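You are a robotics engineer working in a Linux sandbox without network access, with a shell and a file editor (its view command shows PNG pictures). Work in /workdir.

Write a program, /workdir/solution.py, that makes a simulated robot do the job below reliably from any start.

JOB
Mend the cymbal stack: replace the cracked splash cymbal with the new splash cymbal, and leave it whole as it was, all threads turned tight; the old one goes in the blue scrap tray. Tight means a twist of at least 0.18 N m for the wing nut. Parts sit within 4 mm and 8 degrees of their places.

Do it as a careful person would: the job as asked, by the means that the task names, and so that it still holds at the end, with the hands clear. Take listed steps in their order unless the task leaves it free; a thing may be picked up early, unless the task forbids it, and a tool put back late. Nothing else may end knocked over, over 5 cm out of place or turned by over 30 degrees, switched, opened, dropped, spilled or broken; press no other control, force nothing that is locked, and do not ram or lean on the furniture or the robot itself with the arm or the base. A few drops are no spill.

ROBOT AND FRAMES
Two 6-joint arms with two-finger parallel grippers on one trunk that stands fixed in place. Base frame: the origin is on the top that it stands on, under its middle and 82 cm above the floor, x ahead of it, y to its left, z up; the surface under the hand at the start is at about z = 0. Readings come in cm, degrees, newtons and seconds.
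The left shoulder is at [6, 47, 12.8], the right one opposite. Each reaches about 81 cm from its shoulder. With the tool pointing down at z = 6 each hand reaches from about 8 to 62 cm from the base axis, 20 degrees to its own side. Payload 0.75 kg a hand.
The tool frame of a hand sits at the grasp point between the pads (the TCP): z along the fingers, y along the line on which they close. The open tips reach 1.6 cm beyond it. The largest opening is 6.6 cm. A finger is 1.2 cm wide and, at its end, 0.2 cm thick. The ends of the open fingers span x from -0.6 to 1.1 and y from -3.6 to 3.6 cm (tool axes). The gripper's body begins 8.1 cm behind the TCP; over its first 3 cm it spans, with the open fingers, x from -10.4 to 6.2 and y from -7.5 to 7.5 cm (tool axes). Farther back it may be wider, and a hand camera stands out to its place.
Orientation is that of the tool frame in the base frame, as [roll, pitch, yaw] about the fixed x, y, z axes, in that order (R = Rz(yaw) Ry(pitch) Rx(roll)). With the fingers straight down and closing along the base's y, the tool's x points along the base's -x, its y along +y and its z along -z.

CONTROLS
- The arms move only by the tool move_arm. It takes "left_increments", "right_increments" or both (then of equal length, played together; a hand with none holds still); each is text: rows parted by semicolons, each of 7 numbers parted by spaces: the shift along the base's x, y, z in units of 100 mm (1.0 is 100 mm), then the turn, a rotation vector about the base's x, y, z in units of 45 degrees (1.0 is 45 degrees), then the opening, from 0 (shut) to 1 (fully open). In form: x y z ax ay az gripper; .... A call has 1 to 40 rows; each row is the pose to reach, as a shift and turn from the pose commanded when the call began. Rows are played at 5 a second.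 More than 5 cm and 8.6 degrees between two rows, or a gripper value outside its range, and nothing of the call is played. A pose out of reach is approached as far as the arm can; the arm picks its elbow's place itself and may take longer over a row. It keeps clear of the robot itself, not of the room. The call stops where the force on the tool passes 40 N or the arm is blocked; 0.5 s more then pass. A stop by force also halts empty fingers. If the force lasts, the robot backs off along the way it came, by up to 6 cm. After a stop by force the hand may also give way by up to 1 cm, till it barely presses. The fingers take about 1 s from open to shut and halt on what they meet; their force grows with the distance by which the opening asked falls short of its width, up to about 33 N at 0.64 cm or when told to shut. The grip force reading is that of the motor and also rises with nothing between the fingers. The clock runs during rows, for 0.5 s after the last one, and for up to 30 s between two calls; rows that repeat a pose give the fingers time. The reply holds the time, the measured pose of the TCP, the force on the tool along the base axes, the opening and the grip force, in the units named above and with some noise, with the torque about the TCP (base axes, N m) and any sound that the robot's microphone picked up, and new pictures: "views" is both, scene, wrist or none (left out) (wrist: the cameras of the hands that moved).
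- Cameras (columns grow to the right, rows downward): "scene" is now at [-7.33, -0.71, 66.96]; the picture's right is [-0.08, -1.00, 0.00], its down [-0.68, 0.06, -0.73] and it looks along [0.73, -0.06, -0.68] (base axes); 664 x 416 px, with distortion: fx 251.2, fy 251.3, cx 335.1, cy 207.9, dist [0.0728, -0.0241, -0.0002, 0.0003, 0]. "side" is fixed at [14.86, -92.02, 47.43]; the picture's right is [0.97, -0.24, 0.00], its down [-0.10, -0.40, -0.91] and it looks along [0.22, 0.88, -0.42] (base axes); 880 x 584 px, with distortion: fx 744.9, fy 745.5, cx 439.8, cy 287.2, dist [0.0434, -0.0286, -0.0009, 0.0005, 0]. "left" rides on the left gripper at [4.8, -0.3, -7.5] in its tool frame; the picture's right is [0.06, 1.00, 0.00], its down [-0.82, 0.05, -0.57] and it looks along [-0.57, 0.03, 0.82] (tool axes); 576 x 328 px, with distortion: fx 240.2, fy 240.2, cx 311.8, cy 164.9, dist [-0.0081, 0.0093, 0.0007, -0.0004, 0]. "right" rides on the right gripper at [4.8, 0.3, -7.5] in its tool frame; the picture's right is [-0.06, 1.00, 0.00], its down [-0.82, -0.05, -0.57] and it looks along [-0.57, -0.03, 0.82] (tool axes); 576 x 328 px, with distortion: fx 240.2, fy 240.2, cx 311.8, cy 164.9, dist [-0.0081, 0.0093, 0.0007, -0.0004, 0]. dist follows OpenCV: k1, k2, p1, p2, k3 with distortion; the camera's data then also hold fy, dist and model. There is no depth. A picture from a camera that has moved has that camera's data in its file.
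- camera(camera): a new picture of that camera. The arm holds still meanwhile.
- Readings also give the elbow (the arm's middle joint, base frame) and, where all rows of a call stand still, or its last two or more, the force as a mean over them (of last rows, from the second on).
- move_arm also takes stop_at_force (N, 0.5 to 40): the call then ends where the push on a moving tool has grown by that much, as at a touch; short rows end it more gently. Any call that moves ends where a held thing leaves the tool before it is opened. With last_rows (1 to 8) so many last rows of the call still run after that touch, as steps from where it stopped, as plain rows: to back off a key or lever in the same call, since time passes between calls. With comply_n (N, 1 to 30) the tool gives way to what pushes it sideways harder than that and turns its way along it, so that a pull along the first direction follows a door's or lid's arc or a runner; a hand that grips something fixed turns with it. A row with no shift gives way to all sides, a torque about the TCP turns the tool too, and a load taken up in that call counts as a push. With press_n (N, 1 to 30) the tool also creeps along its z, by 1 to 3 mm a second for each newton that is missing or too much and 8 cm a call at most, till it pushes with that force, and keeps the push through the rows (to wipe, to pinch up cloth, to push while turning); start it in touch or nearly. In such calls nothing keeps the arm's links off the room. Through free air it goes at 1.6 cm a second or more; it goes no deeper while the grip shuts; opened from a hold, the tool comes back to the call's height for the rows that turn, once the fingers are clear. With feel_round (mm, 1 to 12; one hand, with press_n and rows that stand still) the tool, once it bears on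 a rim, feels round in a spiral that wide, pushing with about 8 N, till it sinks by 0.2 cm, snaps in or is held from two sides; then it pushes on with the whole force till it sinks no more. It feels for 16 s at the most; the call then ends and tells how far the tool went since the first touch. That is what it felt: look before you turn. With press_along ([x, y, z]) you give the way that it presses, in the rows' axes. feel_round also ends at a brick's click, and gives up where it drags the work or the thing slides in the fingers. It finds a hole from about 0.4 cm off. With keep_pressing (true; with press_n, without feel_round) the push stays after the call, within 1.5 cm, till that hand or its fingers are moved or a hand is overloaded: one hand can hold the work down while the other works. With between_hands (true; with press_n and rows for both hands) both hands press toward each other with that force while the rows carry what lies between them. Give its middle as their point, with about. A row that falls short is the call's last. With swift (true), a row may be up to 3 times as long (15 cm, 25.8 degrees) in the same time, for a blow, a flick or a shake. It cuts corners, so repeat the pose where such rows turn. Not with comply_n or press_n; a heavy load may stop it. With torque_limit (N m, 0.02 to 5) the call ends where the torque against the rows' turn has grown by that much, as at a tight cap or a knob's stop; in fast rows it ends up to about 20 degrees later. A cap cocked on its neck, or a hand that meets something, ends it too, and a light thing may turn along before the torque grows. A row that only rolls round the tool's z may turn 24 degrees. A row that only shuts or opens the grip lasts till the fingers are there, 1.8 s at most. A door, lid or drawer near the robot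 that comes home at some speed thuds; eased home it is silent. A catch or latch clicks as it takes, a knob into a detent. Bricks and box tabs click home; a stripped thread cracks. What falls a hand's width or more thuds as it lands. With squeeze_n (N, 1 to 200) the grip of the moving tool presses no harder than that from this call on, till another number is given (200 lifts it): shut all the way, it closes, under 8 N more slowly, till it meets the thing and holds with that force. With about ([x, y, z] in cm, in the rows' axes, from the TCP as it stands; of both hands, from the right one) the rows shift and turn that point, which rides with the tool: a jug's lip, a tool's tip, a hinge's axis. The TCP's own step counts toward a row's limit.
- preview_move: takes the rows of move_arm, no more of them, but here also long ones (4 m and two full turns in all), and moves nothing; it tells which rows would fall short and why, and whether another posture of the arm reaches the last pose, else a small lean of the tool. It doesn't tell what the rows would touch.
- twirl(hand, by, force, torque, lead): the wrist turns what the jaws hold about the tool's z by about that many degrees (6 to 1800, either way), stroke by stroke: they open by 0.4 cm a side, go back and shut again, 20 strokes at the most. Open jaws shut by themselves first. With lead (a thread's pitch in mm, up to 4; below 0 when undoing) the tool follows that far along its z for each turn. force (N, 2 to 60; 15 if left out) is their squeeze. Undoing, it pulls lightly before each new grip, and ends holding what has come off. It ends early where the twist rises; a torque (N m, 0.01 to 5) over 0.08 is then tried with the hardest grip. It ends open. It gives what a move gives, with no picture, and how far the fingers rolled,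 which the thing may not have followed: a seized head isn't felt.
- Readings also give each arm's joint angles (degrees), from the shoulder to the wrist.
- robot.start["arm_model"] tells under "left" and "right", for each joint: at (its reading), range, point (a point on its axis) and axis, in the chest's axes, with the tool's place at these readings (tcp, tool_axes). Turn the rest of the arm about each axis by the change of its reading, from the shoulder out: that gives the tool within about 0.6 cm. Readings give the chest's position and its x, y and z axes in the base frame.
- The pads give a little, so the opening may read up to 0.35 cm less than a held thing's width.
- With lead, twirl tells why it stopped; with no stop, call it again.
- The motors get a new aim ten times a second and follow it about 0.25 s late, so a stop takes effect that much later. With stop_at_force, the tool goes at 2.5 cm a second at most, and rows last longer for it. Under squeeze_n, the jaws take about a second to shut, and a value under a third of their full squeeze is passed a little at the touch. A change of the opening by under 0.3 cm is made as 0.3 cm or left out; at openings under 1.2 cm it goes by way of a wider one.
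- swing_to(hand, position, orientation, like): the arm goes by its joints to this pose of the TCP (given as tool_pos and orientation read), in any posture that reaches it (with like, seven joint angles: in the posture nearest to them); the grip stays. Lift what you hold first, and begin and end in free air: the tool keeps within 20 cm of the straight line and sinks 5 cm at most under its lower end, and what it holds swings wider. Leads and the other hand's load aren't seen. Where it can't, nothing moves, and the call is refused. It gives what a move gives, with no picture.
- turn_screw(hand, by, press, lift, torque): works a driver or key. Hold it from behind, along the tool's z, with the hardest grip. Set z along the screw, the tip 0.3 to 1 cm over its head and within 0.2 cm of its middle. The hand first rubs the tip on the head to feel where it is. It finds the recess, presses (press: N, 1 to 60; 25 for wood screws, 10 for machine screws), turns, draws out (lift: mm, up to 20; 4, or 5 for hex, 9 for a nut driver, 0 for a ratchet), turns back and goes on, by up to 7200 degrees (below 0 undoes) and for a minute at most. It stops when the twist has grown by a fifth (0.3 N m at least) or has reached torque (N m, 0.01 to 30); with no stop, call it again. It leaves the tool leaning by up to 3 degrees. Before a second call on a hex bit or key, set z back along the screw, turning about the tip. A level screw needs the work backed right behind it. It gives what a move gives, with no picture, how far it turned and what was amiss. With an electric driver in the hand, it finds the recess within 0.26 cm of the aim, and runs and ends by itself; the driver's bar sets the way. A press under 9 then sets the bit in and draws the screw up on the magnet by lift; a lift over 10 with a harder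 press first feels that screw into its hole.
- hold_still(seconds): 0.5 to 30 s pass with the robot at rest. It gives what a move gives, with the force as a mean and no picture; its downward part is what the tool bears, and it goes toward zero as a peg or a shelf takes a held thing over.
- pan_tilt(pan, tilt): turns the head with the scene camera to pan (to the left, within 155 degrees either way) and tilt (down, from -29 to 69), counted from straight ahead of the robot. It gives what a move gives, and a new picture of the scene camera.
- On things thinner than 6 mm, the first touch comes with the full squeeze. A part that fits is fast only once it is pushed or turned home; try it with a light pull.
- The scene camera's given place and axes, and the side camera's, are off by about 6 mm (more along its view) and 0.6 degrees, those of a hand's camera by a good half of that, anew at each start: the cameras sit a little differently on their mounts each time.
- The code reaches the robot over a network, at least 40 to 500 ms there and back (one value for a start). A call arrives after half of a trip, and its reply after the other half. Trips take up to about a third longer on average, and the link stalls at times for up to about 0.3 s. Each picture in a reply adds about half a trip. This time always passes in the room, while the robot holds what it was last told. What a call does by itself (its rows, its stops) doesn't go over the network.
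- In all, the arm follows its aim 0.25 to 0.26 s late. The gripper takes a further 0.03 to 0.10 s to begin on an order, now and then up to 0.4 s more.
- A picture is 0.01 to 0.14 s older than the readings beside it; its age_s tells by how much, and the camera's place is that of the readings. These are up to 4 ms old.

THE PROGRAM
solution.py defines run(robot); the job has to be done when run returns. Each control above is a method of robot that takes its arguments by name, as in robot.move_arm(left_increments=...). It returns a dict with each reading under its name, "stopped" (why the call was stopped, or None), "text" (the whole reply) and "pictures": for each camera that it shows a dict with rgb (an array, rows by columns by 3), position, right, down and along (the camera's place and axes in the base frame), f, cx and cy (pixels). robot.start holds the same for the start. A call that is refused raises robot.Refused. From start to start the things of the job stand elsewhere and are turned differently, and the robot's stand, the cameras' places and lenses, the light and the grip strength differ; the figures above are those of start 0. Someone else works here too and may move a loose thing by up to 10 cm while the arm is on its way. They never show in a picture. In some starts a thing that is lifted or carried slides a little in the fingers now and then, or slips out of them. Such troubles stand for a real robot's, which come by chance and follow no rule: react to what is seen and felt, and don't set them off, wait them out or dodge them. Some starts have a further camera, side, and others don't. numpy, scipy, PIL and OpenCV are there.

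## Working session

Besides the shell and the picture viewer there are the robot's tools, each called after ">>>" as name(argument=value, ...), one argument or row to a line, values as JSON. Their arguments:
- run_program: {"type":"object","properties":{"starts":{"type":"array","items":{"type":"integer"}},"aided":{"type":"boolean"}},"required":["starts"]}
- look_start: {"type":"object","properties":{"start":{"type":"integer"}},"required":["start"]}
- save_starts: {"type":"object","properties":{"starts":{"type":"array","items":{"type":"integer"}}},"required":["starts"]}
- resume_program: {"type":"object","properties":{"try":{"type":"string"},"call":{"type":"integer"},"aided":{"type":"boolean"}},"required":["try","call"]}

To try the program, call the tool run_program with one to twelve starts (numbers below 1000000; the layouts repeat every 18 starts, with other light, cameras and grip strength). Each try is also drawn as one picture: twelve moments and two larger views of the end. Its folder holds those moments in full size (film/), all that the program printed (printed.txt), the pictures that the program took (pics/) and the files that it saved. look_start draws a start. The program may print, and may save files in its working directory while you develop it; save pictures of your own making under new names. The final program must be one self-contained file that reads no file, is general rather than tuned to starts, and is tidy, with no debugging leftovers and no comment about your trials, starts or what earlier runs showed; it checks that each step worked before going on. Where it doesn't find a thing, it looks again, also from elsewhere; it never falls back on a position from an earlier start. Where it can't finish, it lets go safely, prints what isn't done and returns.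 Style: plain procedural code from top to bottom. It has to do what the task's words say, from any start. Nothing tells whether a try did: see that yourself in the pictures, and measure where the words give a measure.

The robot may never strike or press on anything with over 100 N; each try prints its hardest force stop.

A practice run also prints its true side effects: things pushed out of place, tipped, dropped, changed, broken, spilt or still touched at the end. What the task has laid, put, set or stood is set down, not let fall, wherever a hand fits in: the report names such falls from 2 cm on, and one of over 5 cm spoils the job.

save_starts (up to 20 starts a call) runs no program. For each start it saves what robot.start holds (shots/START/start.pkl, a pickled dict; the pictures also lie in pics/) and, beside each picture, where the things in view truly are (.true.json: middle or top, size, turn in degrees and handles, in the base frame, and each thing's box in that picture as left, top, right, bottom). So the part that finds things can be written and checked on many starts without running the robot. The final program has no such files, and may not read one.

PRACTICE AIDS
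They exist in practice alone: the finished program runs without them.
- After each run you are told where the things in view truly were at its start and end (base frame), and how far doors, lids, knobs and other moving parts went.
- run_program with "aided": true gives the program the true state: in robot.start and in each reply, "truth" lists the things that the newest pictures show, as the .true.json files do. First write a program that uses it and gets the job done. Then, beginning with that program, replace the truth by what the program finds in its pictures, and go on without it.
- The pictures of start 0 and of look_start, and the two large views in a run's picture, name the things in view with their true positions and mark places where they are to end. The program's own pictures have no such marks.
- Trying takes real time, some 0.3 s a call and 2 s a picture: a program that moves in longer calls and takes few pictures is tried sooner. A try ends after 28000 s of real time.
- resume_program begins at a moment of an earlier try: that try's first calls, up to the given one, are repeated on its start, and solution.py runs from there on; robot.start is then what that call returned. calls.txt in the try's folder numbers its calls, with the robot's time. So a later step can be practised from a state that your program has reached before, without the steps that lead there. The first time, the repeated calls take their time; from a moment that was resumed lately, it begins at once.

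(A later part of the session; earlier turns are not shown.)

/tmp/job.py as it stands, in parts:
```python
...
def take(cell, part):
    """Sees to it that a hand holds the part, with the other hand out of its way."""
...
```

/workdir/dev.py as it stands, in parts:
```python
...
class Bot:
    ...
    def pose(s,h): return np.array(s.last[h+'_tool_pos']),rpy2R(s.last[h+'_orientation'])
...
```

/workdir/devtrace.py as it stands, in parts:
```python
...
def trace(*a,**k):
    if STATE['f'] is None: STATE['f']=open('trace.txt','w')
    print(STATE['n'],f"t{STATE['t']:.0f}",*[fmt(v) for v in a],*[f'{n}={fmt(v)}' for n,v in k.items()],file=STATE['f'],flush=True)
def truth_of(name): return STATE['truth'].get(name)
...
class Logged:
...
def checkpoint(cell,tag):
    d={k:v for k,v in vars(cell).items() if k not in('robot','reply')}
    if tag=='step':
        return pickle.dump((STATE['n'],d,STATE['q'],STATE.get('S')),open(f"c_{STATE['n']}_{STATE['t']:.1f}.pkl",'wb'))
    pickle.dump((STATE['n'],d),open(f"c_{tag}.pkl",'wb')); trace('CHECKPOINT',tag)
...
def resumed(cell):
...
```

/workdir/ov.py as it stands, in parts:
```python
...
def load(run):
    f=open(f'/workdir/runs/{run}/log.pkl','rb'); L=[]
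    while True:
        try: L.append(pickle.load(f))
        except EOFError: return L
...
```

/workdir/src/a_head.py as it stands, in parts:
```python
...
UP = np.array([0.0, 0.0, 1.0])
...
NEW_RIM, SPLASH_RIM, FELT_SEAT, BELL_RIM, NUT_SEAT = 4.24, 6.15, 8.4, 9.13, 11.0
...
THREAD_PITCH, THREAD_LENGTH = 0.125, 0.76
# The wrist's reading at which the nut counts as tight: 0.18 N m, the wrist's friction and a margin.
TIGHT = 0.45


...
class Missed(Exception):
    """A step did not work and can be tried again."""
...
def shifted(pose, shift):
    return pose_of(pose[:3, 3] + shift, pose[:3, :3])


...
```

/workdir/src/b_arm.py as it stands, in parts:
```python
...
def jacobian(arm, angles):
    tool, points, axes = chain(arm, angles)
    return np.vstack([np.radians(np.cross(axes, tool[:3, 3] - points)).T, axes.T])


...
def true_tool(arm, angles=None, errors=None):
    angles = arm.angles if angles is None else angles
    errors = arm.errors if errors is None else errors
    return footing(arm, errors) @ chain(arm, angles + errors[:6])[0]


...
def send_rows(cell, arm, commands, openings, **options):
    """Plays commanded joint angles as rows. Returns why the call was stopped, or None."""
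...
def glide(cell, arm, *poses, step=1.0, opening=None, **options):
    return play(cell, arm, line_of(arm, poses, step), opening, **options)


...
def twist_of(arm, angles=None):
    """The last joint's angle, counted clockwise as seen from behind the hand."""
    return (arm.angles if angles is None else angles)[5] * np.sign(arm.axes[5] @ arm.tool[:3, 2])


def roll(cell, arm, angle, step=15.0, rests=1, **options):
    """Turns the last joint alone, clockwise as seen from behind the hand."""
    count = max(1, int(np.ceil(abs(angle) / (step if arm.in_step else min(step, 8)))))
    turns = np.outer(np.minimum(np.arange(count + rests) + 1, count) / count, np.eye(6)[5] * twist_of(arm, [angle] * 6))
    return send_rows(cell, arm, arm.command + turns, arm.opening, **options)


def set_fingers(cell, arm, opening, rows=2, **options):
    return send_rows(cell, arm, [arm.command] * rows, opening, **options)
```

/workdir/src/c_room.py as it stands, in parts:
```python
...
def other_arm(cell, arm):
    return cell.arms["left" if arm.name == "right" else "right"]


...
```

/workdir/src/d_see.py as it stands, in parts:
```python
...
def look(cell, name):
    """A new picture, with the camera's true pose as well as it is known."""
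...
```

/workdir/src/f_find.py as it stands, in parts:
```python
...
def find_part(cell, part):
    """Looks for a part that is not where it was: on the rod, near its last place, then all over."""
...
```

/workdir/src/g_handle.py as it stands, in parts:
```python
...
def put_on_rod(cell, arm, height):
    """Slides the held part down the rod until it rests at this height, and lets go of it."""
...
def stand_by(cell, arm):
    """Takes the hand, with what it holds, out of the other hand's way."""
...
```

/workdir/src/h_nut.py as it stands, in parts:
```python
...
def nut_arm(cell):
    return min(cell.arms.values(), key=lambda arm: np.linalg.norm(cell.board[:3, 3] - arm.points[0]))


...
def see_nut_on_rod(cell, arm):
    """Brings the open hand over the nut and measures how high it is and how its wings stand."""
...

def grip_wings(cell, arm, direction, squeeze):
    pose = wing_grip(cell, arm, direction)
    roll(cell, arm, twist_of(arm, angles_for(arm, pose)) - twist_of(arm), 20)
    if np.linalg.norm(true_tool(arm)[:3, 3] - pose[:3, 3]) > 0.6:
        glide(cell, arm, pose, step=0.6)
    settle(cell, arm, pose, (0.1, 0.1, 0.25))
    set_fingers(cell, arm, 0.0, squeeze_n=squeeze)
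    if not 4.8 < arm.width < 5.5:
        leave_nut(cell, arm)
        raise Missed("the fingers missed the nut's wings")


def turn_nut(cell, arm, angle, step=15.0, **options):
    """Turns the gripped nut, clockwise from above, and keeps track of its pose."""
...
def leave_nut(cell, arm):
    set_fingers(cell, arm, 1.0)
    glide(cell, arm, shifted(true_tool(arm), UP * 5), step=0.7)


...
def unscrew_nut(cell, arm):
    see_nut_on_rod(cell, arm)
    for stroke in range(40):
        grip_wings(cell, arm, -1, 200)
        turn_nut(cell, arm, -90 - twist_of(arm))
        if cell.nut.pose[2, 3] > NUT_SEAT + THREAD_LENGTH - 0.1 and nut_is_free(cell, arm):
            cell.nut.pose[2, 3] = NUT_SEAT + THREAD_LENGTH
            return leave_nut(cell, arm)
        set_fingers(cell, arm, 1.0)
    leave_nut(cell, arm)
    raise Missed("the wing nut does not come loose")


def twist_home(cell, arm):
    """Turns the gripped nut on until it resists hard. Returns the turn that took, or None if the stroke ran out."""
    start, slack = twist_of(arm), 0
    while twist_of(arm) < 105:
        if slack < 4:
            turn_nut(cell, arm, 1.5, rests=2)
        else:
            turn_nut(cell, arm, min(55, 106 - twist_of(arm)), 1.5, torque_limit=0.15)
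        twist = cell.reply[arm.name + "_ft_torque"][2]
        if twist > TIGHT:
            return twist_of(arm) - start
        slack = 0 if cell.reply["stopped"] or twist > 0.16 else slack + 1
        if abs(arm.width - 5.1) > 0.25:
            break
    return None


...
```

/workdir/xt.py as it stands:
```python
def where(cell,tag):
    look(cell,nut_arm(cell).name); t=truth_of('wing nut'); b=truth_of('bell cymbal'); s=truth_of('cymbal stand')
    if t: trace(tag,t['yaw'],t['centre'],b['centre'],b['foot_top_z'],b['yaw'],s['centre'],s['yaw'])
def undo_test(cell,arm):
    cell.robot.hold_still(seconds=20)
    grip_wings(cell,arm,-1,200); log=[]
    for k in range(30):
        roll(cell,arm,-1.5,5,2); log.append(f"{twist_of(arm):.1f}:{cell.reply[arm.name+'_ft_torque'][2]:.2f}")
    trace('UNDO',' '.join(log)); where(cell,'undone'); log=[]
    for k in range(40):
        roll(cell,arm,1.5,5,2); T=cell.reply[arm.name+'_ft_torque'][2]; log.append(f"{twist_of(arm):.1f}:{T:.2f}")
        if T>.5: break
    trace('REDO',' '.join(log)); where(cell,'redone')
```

```bash
cd /workdir
cat >> xt.py <<'EOF'
def survey(cell,arm,zfast=.1,zmin=-.25,tries=8):
    see_nut_on_rod(cell, arm)
    while cell.nut.pose[2, 3] > NUT_SEAT + zfast:
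        grip_wings(cell, arm, 1, 200)
        stopped = turn_nut(cell, arm, 90 - twist_of(arm), torque_limit=0.2)
        set_fingers(cell, arm, 1.0)
        if stopped: break
    checkpoint(cell,'step')
    jams=0
    while cell.nut.pose[2,3]>NUT_SEAT+zmin and jams<tries:
        grip_wings(cell,arm,1,200); log=[]; step=2; t0=twist_of(arm); z0=cell.nut.pose[2,3]
        while twist_of(arm)<95 and abs(arm.width-5.1)<.2:
            roll(cell,arm,step,5,2); T=cell.reply[arm.name+'_ft_torque'][2]
            log.append(f'{twist_of(arm):.0f}:{T*100:.0f}')
            step=1.5 if T>.15 else min(4,step+1)
            if T>.5:
                jams+=1; log.append('<')
                for k in range(6):
                    roll(cell,arm,-2,5,2); T=cell.reply[arm.name+'_ft_torque'][2]; log.append(f'{twist_of(arm):.0f}:{T*100:.0f}')
                    if T<-.45: break
                log.append('>')
                if jams%2==0: break
        cell.nut.pose[2,3]=z0-THREAD_PITCH*(twist_of(arm)-t0)/360
        turn_nut(cell,arm,.01)
        trace('SURVEY',f'{z0:.3f}',' '.join(log))
        set_fingers(cell,arm,1.0); where(cell,f'released {cell.nut.pose[2,3]:.3f}')
    leave_nut(cell,arm)
EOF
cat > x8.py <<'EOF'
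def run(robot):
    robot = Logged(robot)
    cell = SimpleNamespace(robot=robot)
    resumed(cell)
    arm=nut_arm(cell)
    for k in range(4):
        try:
            if cell.nut.pose is None: find_part(cell,cell.nut)
            put_on_rod(cell,take(cell,cell.nut),NUT_SEAT+THREAD_LENGTH); break
        except Missed as e: print(e)
    survey(cell,arm)
EOF
./mx x8.py; ./tr 037_start0 STEP | head -8
```

```text
61 t149 STEP ['cracked', 'felt', 'bell', 'nut'] lost [] held [None, None]
145 t329 STEP ['cracked', 'felt', 'bell'] lost [] held [None, 'nut']
153 t349 STEP ['cracked', 'felt', 'bell'] lost [] held [None, None]
163 t377 STEP ['cracked', 'felt'] lost [] held ['bell', None]
174 t408 STEP ['cracked'] lost [] held ['bell', 'felt']
181 t424 STEP ['cracked'] lost [] held ['bell', None]
188 t444 STEP [] lost [] held ['bell', 'cracked']
209 t475 STEP [] lost [] held ['bell', None]
```

>>> resume_program(
  try="037_start0",
  call=163,
  aided=true,
)

```text
start 0: the program ran to its end; ended at 940 s after 382 calls; force stops 0; side effects: cy bell is still touched; picture: runs/044_start0/film.png
truly, at the start (base frame, cm): new splash cymbal middle [39.3, 16.0, 5.4], turned -90.0 degrees; bell cymbal middle [38.3, -10.0, 10.0], turned -90.0 degrees; wing nut middle [38.3, -10.0, 12.4], turned -90.0 degrees; cracked splash cymbal middle [38.3, -10.0, 7.2], turned -90.0 degrees; scrap top [35.8, -35.0, 1.2], turned -90.0 degrees; blue scrap tray middle [35.8, -35.0, 2.2], turned -90.0 degrees; cymbal stand middle [38.3, -10.0, 6.9], turned -90.0 degrees; cymbal board middle [35.8, -10.5, 3.8], turned -90.0 degrees; cymbal leaflet middle [61.7, -15.8, 13.3], turned -88.0 degrees
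truly, at the end (base frame, cm): new splash cymbal middle [39.3, 16.0, 5.4], turned -90.0 degrees; thick felt middle [38.3, -10.0, 9.6], turned -91.0 degrees; bell cymbal middle [29.5, 31.9, 23.2], turned -56.0 degrees; wing nut middle [38.3, -10.0, 12.2], turned 11.0 degrees; cracked splash cymbal middle [38.3, -10.0, 7.2], turned -90.0 degrees; scrap top [35.8, -35.0, 1.2], turned -90.0 degrees; cymbal stand middle [38.3, -10.0, 6.9], turned -90.0 degrees; cymbal board middle [35.8, -10.5, 3.8], turned -90.0 degrees; cymbal leaflet middle [61.7, -15.8, 13.3], turned -88.0 degrees; blue scrap tray middle [35.8, -35.0, 2.2], turned -90.0 degrees
the wing nut is not where it was
```

```bash
cd /workdir; ./tr 044 "SURVEY|released|STOP|TEXT" 900
```

```text
304 t641 SURVEY 11.040 -88:5 -86:4 -82:7 -78:7 -74:9 -69:4 -66:7 -61:7 -58:6 -54:7 -50:8 -46:6 -41:7 -37:6 -34:6 -29:7 -25:5 -21:7 -18:3 -13:5 -9:6 -5:7 -1:6 2:6 7:9 11:1 14:7 19:4 23:1 27:4 31:7 35:4 39:2 43:2 47:7 51:5 55:6 58:4 63:8 67:3 71:4 75:6 79:3 82:4 87:2 91:1 95:5 99:5
306 t643 released 10.975 -141.00 [38.3, -10.0, 12.4] [29.5, 31.9, 23.2] [17.5, 28.9] -56.00 [38.3, -10.0, 6.9] -90.00
354 t704 SURVEY 10.975 -80:2 -77:6 -73:4 -69:7 -65:4 -61:5 -56:5 -53:3 -48:5 -45:6 -41:7 -36:7 -33:3 -29:3 -24:3 -20:5 -17:4 -13:5 -8:8 -4:2 -1:3 3:6 8:4 12:9 16:5 20:8 24:4 28:4 32:5 36:6 40:5 44:3 48:5 52:3 56:6 60:5 64:9 68:6 72:1 76:4 80:4 84:6 88:4 92:7 96:6
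356 t705 released 10.913 42.00 [38.3, -10.0, 12.3] [29.5, 31.9, 23.2] [17.5, 28.9] -56.00 [38.3, -10.0, 6.9] -90.00
408 t771 SURVEY 10.913 -82:3 -79:3 -75:5 -72:4 -67:3 -63:1 -59:2 -55:4 -51:3 -48:4 -43:10 -39:3 -35:4 -31:4 -27:3 -23:3 -19:7 -15:4 -11:3 -7:2 -3:5 1:5 5:2 9:0 13:8 17:4 21:6 25:4 29:4 33:4 37:7 41:5 45:4 49:6 53:2 57:7 61:5 65:7 69:5 73:7 77:10 81:8 85:6 89:6 93:5 97:6
410 t772 released 10.850 -138.00 [38.3, -10.0, 12.2] [29.5, 31.9, 23.2] [17.5, 28.9] -56.00 [38.3, -10.0, 6.9] -90.00
465 t843 SURVEY 10.850 -82:4 -79:6 -74:6 -71:3 -67:4 -63:5 -58:5 -54:8 -50:7 -46:5 -43:1 -38:2 -34:4 -30:6 -27:8 -22:8 -18:7 -15:9 -10:6 -7:8 -3:6 2:4 6:10 10:7 14:5 18:8 22:4 26:7 30:9 34:7 38:9 42:6 46:4 50:8 54:8 58:10 61:9 64:36 64:58 < 64:29 64:-10 64:-32 64:-58 > 63:-36 63:7 64:51 < 64:22 64:-8 64:-37 63:-59 >
467 t844 released 10.800 76.00 [38.3, -10.0, 12.2] [29.5, 31.9, 23.2] [17.5, 28.9] -56.00 [38.3, -10.0, 6.9] -90.00
485 t866 SURVEY 10.800 64:4 67:13 71:10 72:64 < 72:29 72:0 72:-32 71:-58 > 71:-34 72:3 72:53 < 72:20 72:-9 72:-38 71:-60 >
487 t867 released 10.797 67.00 [38.3, -10.0, 12.2] [29.5, 31.9, 23.2] [17.5, 28.9] -56.00 [38.3, -10.0, 6.9] -90.00
504 t890 SURVEY 10.797 -109:28 -109:52 < -108:24 -108:-8 -109:-40 -109:-60 > -109:-38 -109:-2 -109:54 < -109:22 -109:-8 -109:-38 -110:-64 >
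506 t892 released 10.797 68.00 [38.3, -10.0, 12.2] [29.5, 31.9, 23.2] [17.5, 28.9] -56.00 [38.3, -10.0, 6.9] -90.00
541 t935 SURVEY 10.797 -108:5 -104:5 -101:4 -97:2 -93:5 -89:11 -85:5 -80:6 -77:5 -73:6 -68:9 -68:50 -67:68 < -67:30 -67:0 -67:-29 -67:-55 > -69:-7 -69:30 -66:8 -63:2 -59:6 -56:13 -52:10 -50:50 -50:57 < -50:32 -50:0 -50:-25 -50:-42 -52:-59 >
543 t936 released 10.777 11.00 [38.3, -10.0, 12.2] [29.5, 31.9, 23.2] [17.5, 28.9] -56.00 [38.3, -10.0, 6.9] -90.00
```

```bash
cd /workdir && python - <<'EOF'
import pickle,glob,collections,re
C=collections.Counter(); K=collections.Counter()
for f in sorted(glob.glob('runs/0[2-4]*/log.pkl')):
    h=open(f,'rb')
    while True:
        try: e=pickle.load(h)
        except Exception: break
        d=e[-1]
        if not isinstance(d,dict) or 'text' not in d: continue
        for k in d: K[k]+=1
        for l in d['text'].splitlines():
            if not l.startswith(('left_','right_','chest','head','time_s')):
                C[(re.sub(r'[-0-9.]+','#',l)[:150], f.split('/')[1] if 'sound' in l or 'heard' in l else '')]+=1
print(K)
for k,v in C.most_common(60): print(v,k)
EOF
```

```text
Counter({'stopped': 3297, 'text': 3297, 'truth': 3297, 'pictures': 3297, 'time_s': 2846, 'left_tool_pos': 2846, 'left_orientation': 2846, 'left_ft_force': 2846, 'left_ft_torque': 2846, 'left_gripper_width': 2846, 'left_gripper_force': 2846, 'left_joint angles': 2846, 'left_elbow': 2846, 'right_tool_pos': 2846, 'right_orientation': 2846, 'right_ft_force': 2846, 'right_ft_torque': 2846, 'right_gripper_width': 2846, 'right_gripper_force': 2846, 'right_joint angles': 2846, 'right_elbow': 2846, 'chest position': 2846, 'chest axes': 2846, 'head pan, tilt': 2846, "right joints allow a turn about the tool's z of": 2595, 'left_mean force': 1605, 'right_mean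 force': 1605, 'taken': 468, "left joints allow a turn about the tool's z of": 217, 'arm_model': 26, 'stops so far': 7, 'stopped in row 3 (right hand)': 3, 'stopped in row 4 (right hand)': 3, 'stopped in row 8 (left hand)': 2, 'stopped in row 12 (right hand)': 1, 'stopped in row 6 (left hand)': 1, 'stopped in row 19 (left hand)': 1, 'stopped in row 7 (left hand)': 1, 'stopped in row 11 (right hand)': 1, 'stopped in row 32 (right hand)': 1, 'stopped in row 23 (right hand)': 1})
2595 ("right joints allow a turn about the tool's z of: [#, #]", '')
468 ('taken', '')
217 ("left joints allow a turn about the tool's z of: [#, #]", '')
7 ('stops so far: #, the hardest at # N', '')
6 ('stopped in row # (right hand): the torque grew by the amount asked; the commanded pose is now the measured one', '')
4 ('stopped in row # (right hand): the held thing left the tool; the commanded pose is now the measured one', '')
4 ('stopped in row # (left hand): the force on the tool passed its limit at # N (the readings are from after the stop); the commanded pose is now the meas', '')
1 ('stopped in row # (left hand): the held thing left the tool; the commanded pose is now the measured one', '')
```

```bash
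cd /workdir && python - <<'EOF'
import sys; sys.path.insert(0,'/workdir')
import pickle,numpy as np
def load(run):
    f=open(f'/workdir/runs/{run}/log.pkl','rb'); L=[]
    while True:
        try: L.append(pickle.load(f))
        except EOFError: return L
for run,lo,hi in (('029_start4',61,72),('029_start4',118,142),('043_start0',63,100)):
    print(run)
    for n,name,kw,d in load(run):
        if lo<=n<=hi and name=='move_arm':
            print(n,d['right_tool_pos'],d['right_orientation'],d['right_ft_force'],d['right_ft_torque'],d['right_gripper_width'],d['right_gripper_force'])
EOF
```

```text
029_start4
61 [28.42, -0.34, 18.96] [177.5, -3.9, -178.6] [2.4, 3.4, 3.5] [-0.23, 0.15, 0.05] 6.6 0.0
62 [28.27, -0.51, 13.48] [178.3, -4.5, -179.7] [6.8, 11.3, 1.5] [-0.23, 0.12, 0.04] 6.6 0.0
63 [28.35, -0.58, 13.54] [178.2, -4.6, -179.8] [0.3, 1.4, -3.6] [0.02, -0.06, -0.03] 6.6 0.1
64 [28.37, -0.49, 13.68] [178.0, -4.6, -179.8] [-4.6, -10.0, -10.8] [0.35, -0.12, 0.0] 5.1 29.6
65 [28.38, -0.49, 13.68] [177.9, -4.7, -179.0] [0.0, 1.4, -2.5] [-0.13, -0.07, -0.1] 5.1 29.9
66 [28.38, -0.49, 13.68] [177.7, -4.7, -177.8] [4.5, 9.0, 0.1] [-0.52, 0.23, -0.07] 5.1 29.6
67 [28.37, -0.49, 13.69] [177.6, -4.6, -176.1] [2.8, 7.4, 0.4] [-0.49, 0.22, -0.09] 5.1 29.6
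69 [28.37, -0.5, 13.69] [177.5, -4.5, -174.7] [2.8, 6.7, -0.1] [-0.3, 0.14, -0.05] 5.1 29.7
70 [28.37, -0.49, 13.68] [177.4, -4.3, -173.1] [-2.1, -3.7, -4.7] [0.36, 0.11, -0.13] 5.1 30.0
71 [28.37, -0.5, 13.69] [177.2, -4.3, -171.2] [3.1, 6.8, -0.3] [-0.3, -0.06, -0.05] 5.1 30.1
029_start4
119 [28.36, -0.53, 13.71] [177.9, -4.8, -178.9] [0.6, -0.9, -2.2] [0.28, -0.01, 0.12] 5.1 29.8
120 [28.36, -0.53, 13.71] [178.0, -4.8, 179.7] [-0.5, -0.3, -2.2] [0.29, -0.05, 0.13] 5.1 29.6
121 [28.36, -0.53, 13.71] [178.1, -4.9, 178.4] [-1.0, -0.5, -2.1] [0.26, -0.03, 0.16] 5.1 30.2
123 [28.36, -0.53, 13.71] [178.3, -4.8, 176.9] [0.1, -1.2, -2.5] [0.3, 0.01, 0.15] 5.1 29.8
124 [28.36, -0.53, 13.71] [178.4, -4.9, 175.2] [0.4, 0.9, -1.4] [0.27, 0.02, 0.23] 5.1 29.5
125 [28.35, -0.53, 13.71] [178.6, -4.9, 173.7] [-0.4, -2.5, -2.1] [0.28, -0.05, 0.21] 5.1 29.3
127 [28.35, -0.53, 13.71] [178.7, -4.9, 172.4] [0.5, -0.2, -2.5] [0.39, -0.06, 0.2] 5.1 29.9
128 [28.35, -0.53, 13.71] [178.8, -5.0, 171.1] [0.5, 1.0, -1.2] [0.19, 0.02, 0.25] 5.1 29.8
129 [28.35, -0.53, 13.71] [178.9, -5.0, 170.0] [0.3, 0.7, -1.5] [0.22, 0.01, 0.29] 5.1 29.3
131 [28.35, -0.53, 13.71] [179.0, -5.0, 168.6] [1.6, 1.9, -0.9] [0.19, 0.04, 0.33] 5.1 29.2
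132 [28.35, -0.53, 13.71] [179.1, -5.0, 167.3] [1.4, 2.6, -0.4] [0.11, 0.1, 0.38] 5.1 29.8
133 [28.35, -0.53, 13.71] [179.3, -5.1, 165.9] [2.1, 3.7, 1.0] [-0.03, 0.12, 0.41] 5.1 30.1
135 [28.35, -0.54, 13.71] [179.4, -5.1, 164.7] [2.6, 3.5, -0.3] [-0.06, 0.14, 0.47] 5.1 29.9
136 [28.35, -0.54, 13.71] [179.4, -5.1, 163.7] [2.9, 1.5, -0.7] [-0.03, 0.12, 0.52] 5.1 29.6
137 [28.34, -0.54, 13.71] [179.6, -5.1, 162.2] [2.9, 3.0, -0.8] [-0.04, 0.16, 0.57] 5.1 30.0
139 [28.34, -0.54, 13.72] [179.7, -5.1, 161.0] [3.1, 5.9, 0.7] [-0.06, 0.17, 0.59] 5.1 30.3
140 [28.33, -0.53, 13.72] [179.8, -5.1, 159.7] [3.7, 6.4, -0.1] [-0.23, 0.25, 0.62] 5.1 30.1
142 [28.34, -0.55, 13.77] [-179.9, -5.1, 155.9] [2.4, 3.1, -1.6] [-0.06, 0.06, 0.05] 6.59 0.0
043_start0
64 [38.67, -10.87, 18.53] [-177.3, -2.2, 179.5] [-7.2, -8.4, -3.7] [0.06, -0.13, -0.04] 6.59 0.0
65 [38.71, -11.0, 13.52] [-177.2, -2.6, 179.5] [0.5, 1.0, 2.9] [-0.18, 0.08, 0.02] 6.59 0.2
66 [38.66, -11.04, 13.29] [-177.2, -2.7, 179.8] [1.5, 1.9, 4.2] [-0.03, 0.08, -0.01] 5.07 32.6
67 [38.66, -11.04, 13.29] [-177.1, -2.6, 178.8] [2.1, 1.9, 5.0] [-0.07, 0.03, -0.01] 5.07 32.7
68 [38.66, -11.04, 13.29] [-177.1, -2.6, 177.5] [-3.1, -1.4, 2.1] [0.04, -0.11, 0.07] 5.07 33.0
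69 [38.66, -11.04, 13.28] [-177.0, -2.5, 175.9] [1.2, 2.8, 3.8] [-0.09, 0.04, 0.05] 5.07 32.4
70 [38.66, -11.04, 13.28] [-176.9, -2.4, 174.4] [2.0, 1.6, 5.3] [-0.11, 0.05, 0.09] 5.07 32.6
71 [38.66, -11.04, 13.26] [-176.2, 1.0, 121.7] [2.0, 2.6, 4.2] [-0.14, -0.05, 0.09] 5.07 32.8
73 [38.66, -11.05, 13.24] [-176.2, 1.0, 121.4] [2.3, 1.8, 2.2] [-0.03, 0.08, 0.05] 6.59 0.0
74 [38.64, -11.18, 13.13] [175.8, -1.2, -59.0] [-6.5, -6.7, -2.4] [0.21, -0.13, 0.0] 6.59 0.1
75 [38.76, -11.03, 13.28] [176.0, -1.2, -58.5] [-3.7, -4.4, -0.3] [-0.08, 0.13, 0.0] 6.59 0.1
76 [38.72, -11.06, 13.27] [175.9, -1.3, -58.2] [-4.8, -5.8, -0.6] [0.24, -0.13, -0.03] 5.07 33.0
77 [38.72, -11.05, 13.27] [175.9, -1.3, -58.2] [-5.0, -6.3, 0.2] [0.15, -0.09, 0.22] 5.07 33.1
78 [38.72, -11.05, 13.27] [175.9, -1.4, -59.6] [-5.3, -6.5, -0.5] [0.16, -0.09, 0.24] 5.07 32.7
79 [38.72, -11.05, 13.27] [176.0, -1.6, -62.3] [-4.7, -5.5, 0.2] [0.12, -0.05, 0.07] 5.07 32.9
80 [38.72, -11.05, 13.27] [176.0, -1.7, -63.6] [-5.6, -6.4, 0.5] [0.13, -0.06, 0.06] 5.07 33.0
81 [38.72, -11.04, 13.27] [176.1, -1.8, -65.0] [-7.1, -9.0, 0.4] [0.2, -0.15, 0.12] 5.07 33.2
82 [38.72, -11.04, 13.27] [176.1, -1.9, -65.1] [-4.9, -7.0, -0.7] [0.16, -0.12, 0.32] 5.07 33.2
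83 [38.72, -11.05, 13.26] [176.2, -2.2, -68.3] [0.9, 0.4, 5.1] [-0.15, 0.42, 0.06] 5.07 32.9
84 [38.72, -11.04, 13.26] [176.3, -2.3, -69.7] [-4.1, -5.5, 0.3] [0.01, 0.1, 0.05] 5.07 32.7
85 [38.72, -11.04, 13.26] [176.3, -2.4, -71.2] [-4.8, -5.4, 0.5] [0.01, 0.1, 0.08] 5.07 33.0
86 [38.72, -11.04, 13.26] [176.4, -2.5, -72.8] [-5.5, -5.4, 0.2] [0.05, 0.07, 0.08] 5.07 32.8
87 [38.72, -11.03, 13.23] [179.8, -4.4, -127.6] [-7.3, -8.3, 0.2] [0.28, 0.05, 0.02] 5.07 32.7
88 [38.72, -11.03, 13.21] [-180.0, -4.3, -128.1] [5.1, 5.4, 4.5] [-0.08, 0.2, -0.04] 5.07 33.5
89 [38.72, -11.03, 13.21] [-179.9, -4.3, -128.7] [5.5, 5.8, 4.4] [-0.17, 0.23, 0.02] 5.07 32.8
90 [38.72, -11.03, 13.21] [-179.8, -4.3, -130.3] [4.2, 3.8, 1.7] [-0.12, 0.21, 0.05] 5.07 32.6
91 [38.72, -11.03, 13.21] [-179.7, -4.3, -131.5] [4.4, 4.0, 2.0] [-0.13, 0.21, 0.06] 5.07 32.8
92 [38.72, -11.03, 13.21] [-179.7, -4.2, -132.4] [4.7, 3.8, 1.0] [-0.14, 0.16, 0.14] 5.07 33.3
93 [38.71, -11.02, 13.19] [-177.7, -3.5, -162.6] [5.2, 5.4, 4.5] [-0.06, 0.24, -0.05] 5.07 33.1
94 [38.71, -11.02, 13.2] [-177.7, -3.4, -162.9] [-0.4, -0.3, 0.5] [0.03, 0.02, 0.07] 5.07 33.2
95 [38.71, -11.02, 13.2] [-177.6, -3.4, -162.9] [3.9, 3.9, 1.9] [-0.14, 0.19, 0.3] 5.07 33.4
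96 [38.71, -11.02, 13.19] [-177.5, -3.3, -166.0] [4.8, 5.7, 4.5] [-0.25, 0.11, 0.05] 5.07 33.0
97 [38.71, -11.02, 13.19] [-177.4, -3.2, -166.9] [4.9, 4.8, 5.6] [-0.3, 0.18, 0.18] 5.07 32.9
98 [38.71, -11.02, 13.19] [-177.4, -3.2, -167.0] [5.8, 4.9, 4.6] [-0.28, 0.16, 0.39] 5.07 33.2
99 [38.71, -11.02, 13.19] [-177.4, -3.1, -167.1] [1.6, 0.7, 2.2] [-0.19, 0.1, 0.61] 5.07 33.1
```

```bash
cd /workdir
cat > x8.py <<'EOF'
def sweep(cell,arm,tag,n=22):
    log=[]; t0=twist_of(arm); c0=arm.command.copy()
    for k in range(n):
        roll(cell,arm,1.5,5,2); T=cell.reply[arm.name+'_ft_torque'][2]; log.append(f'{twist_of(arm)-t0:.0f}:{T*100:.0f}')
        if T>.45: break
    log.append('<')
    while twist_of(arm,arm.command)>twist_of(arm,c0)+.1:
        roll(cell,arm,-3,5,2); T=cell.reply[arm.name+'_ft_torque'][2]; log.append(f'{twist_of(arm)-t0:.0f}:{T*100:.0f}')
    trace('SURVEY',tag,true_tool(arm)[2,3],cell.reply[arm.name+'_ft_force'],' '.join(log)); where(cell,'released')
def lift(cell,arm,dz):
    J=jacobian(arm,arm.angles); dq=np.linalg.solve(J,[0,0,dz,0,0,0])
    send_rows(cell,arm,[arm.command+dq*s for s in (.25,.5,.75,1,1)],0.0)
def run(robot):
    robot = Logged(robot)
    cell = SimpleNamespace(robot=robot)
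    resumed(cell)
    arm=nut_arm(cell)
    see_nut_on_rod(cell,arm)
    grip_wings(cell,arm,1,200)
    lift(cell,arm,.9); sweep(cell,arm,'up')
    lift(cell,arm,-1.8); sweep(cell,arm,'down')
    lift(cell,arm,1.8); sweep(cell,arm,'up')
    lift(cell,arm,-.9)
    set_fingers(cell,arm,1.0)
    grip_wings(cell,arm,1,6); sweep(cell,arm,'light')
    leave_nut(cell,arm)
EOF
./mx x8.py
```

```text
(no output)
```

>>> resume_program(
  try="037_start0",
  call=61,
  aided=true,
)

```text
start 0: the program ran to its end; ended at 318 s after 129 calls; force stops 0; side effects: none; picture: runs/045_start0/film.png
truly, at the start (base frame, cm): new splash cymbal middle [39.3, 16.0, 5.4], turned -90.0 degrees; bell cymbal middle [38.3, -10.0, 10.0], turned -90.0 degrees; wing nut middle [38.3, -10.0, 12.4], turned -90.0 degrees; cracked splash cymbal middle [38.3, -10.0, 7.2], turned -90.0 degrees; scrap top [35.8, -35.0, 1.2], turned -90.0 degrees; blue scrap tray middle [35.8, -35.0, 2.2], turned -90.0 degrees; cymbal stand middle [38.3, -10.0, 6.9], turned -90.0 degrees; cymbal board middle [35.8, -10.5, 3.8], turned -90.0 degrees; cymbal leaflet middle [61.7, -15.8, 13.3], turned -88.0 degrees
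truly, at the end (base frame, cm): new splash cymbal middle [39.3, 16.0, 5.4], turned -90.0 degrees; bell cymbal middle [38.3, -10.1, 10.0], turned -91.0 degrees; wing nut middle [38.3, -10.0, 12.4], turned -35.0 degrees; cracked splash cymbal middle [38.3, -10.0, 7.2], turned -91.0 degrees; scrap top [35.8, -35.0, 1.2], turned -90.0 degrees; cymbal stand middle [38.3, -10.0, 6.9], turned -90.0 degrees; cymbal board middle [35.8, -10.5, 3.8], turned -90.0 degrees; cymbal leaflet middle [61.7, -15.8, 13.3], turned -88.0 degrees; blue scrap tray middle [35.8, -35.0, 2.2], turned -90.0 degrees
```

```bash
cd /workdir; ./tr 045 "SURVEY|released|STOP|TEXT" 900
```

```text
87 t190 SURVEY up 13.17 [-2.0, -1.0, -6.7] 0:16 1:13 3:18 5:20 6:18 7:22 9:26 10:27 11:30 13:34 14:35 15:41 16:47 < 17:4 16:-38 12:-33 9:-25 6:-19 3:-17 -1:-15
88 t190 released -89.00 [38.3, -10.0, 12.4] [38.3, -10.0, 10.0] [9.1, 11.0] -90.00 [38.3, -10.0, 6.9] -90.00
122 t233 SURVEY down 13.10 [0.1, 0.2, 15.8] 1:4 2:6 4:6 5:8 7:7 8:7 10:6 11:6 13:4 14:4 16:6 17:0 19:3 20:1 22:6 23:6 25:7 26:7 28:7 29:3 31:3 32:3 < 30:-4 27:-6 24:-7 21:-9 18:-6 15:-8 12:-2 9:-4 6:-5 3:-4 0:-10
123 t233 released -89.00 [38.3, -10.0, 12.4] [38.4, -10.0, 10.0] [9.1, 11.0] -90.00 [38.3, -10.0, 6.9] -90.00
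147 t263 SURVEY up 13.16 [5.5, 5.2, -1.5] 0:8 1:15 3:15 4:24 5:22 7:22 8:29 9:29 11:30 12:32 14:35 15:42 16:40 18:45 19:51 < 19:4 19:-38 15:-34 12:-31 9:-23 5:-16 2:-15 -1:-13
148 t263 released -87.00 [38.3, -10.0, 12.4] [38.3, -10.1, 10.0] [9.1, 11.0] -91.00 [38.3, -10.0, 6.9] -90.00
174 t297 STOPPED move_arm stopped in row 3 (right hand): the held thing left the tool; the commanded pose is now the measuone
175 t298 STOPPED move_arm stopped in row 3 (right hand): the held thing left the tool; the commanded pose is now the measuone
184 t309 STOPPED move_arm stopped in row 3 (right hand): the held thing left the tool; the commanded pose is now the measuone
186 t312 STOPPED move_arm stopped in row 3 (right hand): the held thing left the tool; the commanded pose is now the measuone
187 t313 SURVEY light 13.03 [2.8, 2.7, 1.9] 0:14 2:13 3:14 4:16 6:21 7:20 9:19 11:16 12:14 14:14 15:16 17:13 19:11 20:10 21:10 23:5 25:8 26:12 28:8 29:10 31:2 33:-1 < 30:-8 28:-14 25:-15 22:-20 19:-16 15:-8 12:-9 9:-6 6:-5 3:-4 0:-6 -3:2
188 t313 released -29.00 [38.3, -10.0, 12.4] [38.3, -10.1, 10.0] [9.1, 11.0] -91.00 [38.3, -10.0, 6.9] -90.00
```

```bash
cd /workdir
python - <<'EOF'
p='/workdir/src/h_nut.py'; s=open(p).read()
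i=s.index('def twist_home')
s=s[:i]+'''def twist_until_firm(cell, arm, most, step):
    """Turns the gripped nut on, by at most this angle, until it resists. Tells whether it does.

    The hand draws the nut up meanwhile: its weight on the felts would hide the nut's resistance.
    """
    glide(cell, arm, shifted(true_tool(arm), UP * 0.6), step=0.3)
    end, twist = twist_of(arm) + most, 0.0
    while twist < FIRM and twist_of(arm) < end:
        turn_nut(cell, arm, step if twist < 0.12 else min(step, 3), 4)
        twist = cell.reply[arm.name + "_ft_torque"][2]
        if twist > 0.22:
            end = min(end, twist_of(arm) + 12)
    return twist >= FIRM


def turn_pressing(cell, arm, angle):
    glide(cell, arm, shifted(true_tool(arm), -UP * 0.8), step=0.3)
    turn_nut(cell, arm, angle, 3, torque_limit=0.45)


def tighten_nut(cell, arm):
    """Spins the nut down until it resists, presses it home, and tests that it stands firm."""
    stand_by(cell, other_arm(cell, arm))
    see_nut_on_rod(cell, arm)
    near, seated = False, False
    while not seated and cell.nut.pose[2, 3] > NUT_SEAT - 0.4:
        grip_wings(cell, arm, 1)
        if near or cell.nut.pose[2, 3] < NUT_SEAT + 0.12:
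            seated = twist_until_firm(cell, arm, 85 - twist_of(arm), 12)
        else:
            near = bool(turn_nut(cell, arm, 90 - twist_of(arm), torque_limit=0.2))
        set_fingers(cell, arm, 1.0)
    where(cell, "seated")  #dev
    if seated:
        grip_wings(cell, arm, 1)
        turn_pressing(cell, arm, 40)
        seated = twist_until_firm(cell, arm, 4, 1.5)
    leave_nut(cell, arm)
    where(cell, "left")  #dev
    if not seated:
        raise Missed("the wing nut does not get tight")


'''
s=s.replace("def grip_wings(cell, arm, direction, squeeze):","def grip_wings(cell, arm, direction):").replace("squeeze_n=squeeze)","squeeze_n=cell.nut.squeeze)").replace("grip_wings(cell, arm, -1, 200)","grip_wings(cell, arm, -1)")
open(p,'w').write(s)
p='/workdir/src/a_head.py'; s=open(p).read()
s=s.replace("# The wrist's reading at which the nut counts as tight: 0.18 N m, the wrist's friction and a margin.\nTIGHT = 0.45\n","# The wrist's reading (N m) at which the nut counts as firm: 0.18, the wrist's friction and a margin.\nFIRM = 0.36\n")
open(p,'w').write(s)
s=open('/workdir/xt.py').read()
open('/workdir/xt_old.py','w').write(s)
open('/workdir/xt.py','w').write('''def where(cell,tag):
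    if not truth_of('wing nut'): return
    look(cell,nut_arm(cell).name); t=truth_of('wing nut'); b=truth_of('bell cymbal'); s=truth_of('cymbal stand')
    trace('WHERE',tag,t['yaw'],t['centre'],b['centre'],b['foot_top_z'],b['yaw'],s['centre'],s['yaw'])
''')
EOF
grep -n "FIRM" src/*.py
```

```text
src/a_head.py:31:FIRM = 0.36
src/h_nut.py:89:    while twist < FIRM and twist_of(arm) < end:
src/h_nut.py:94:    return twist >= FIRM
```

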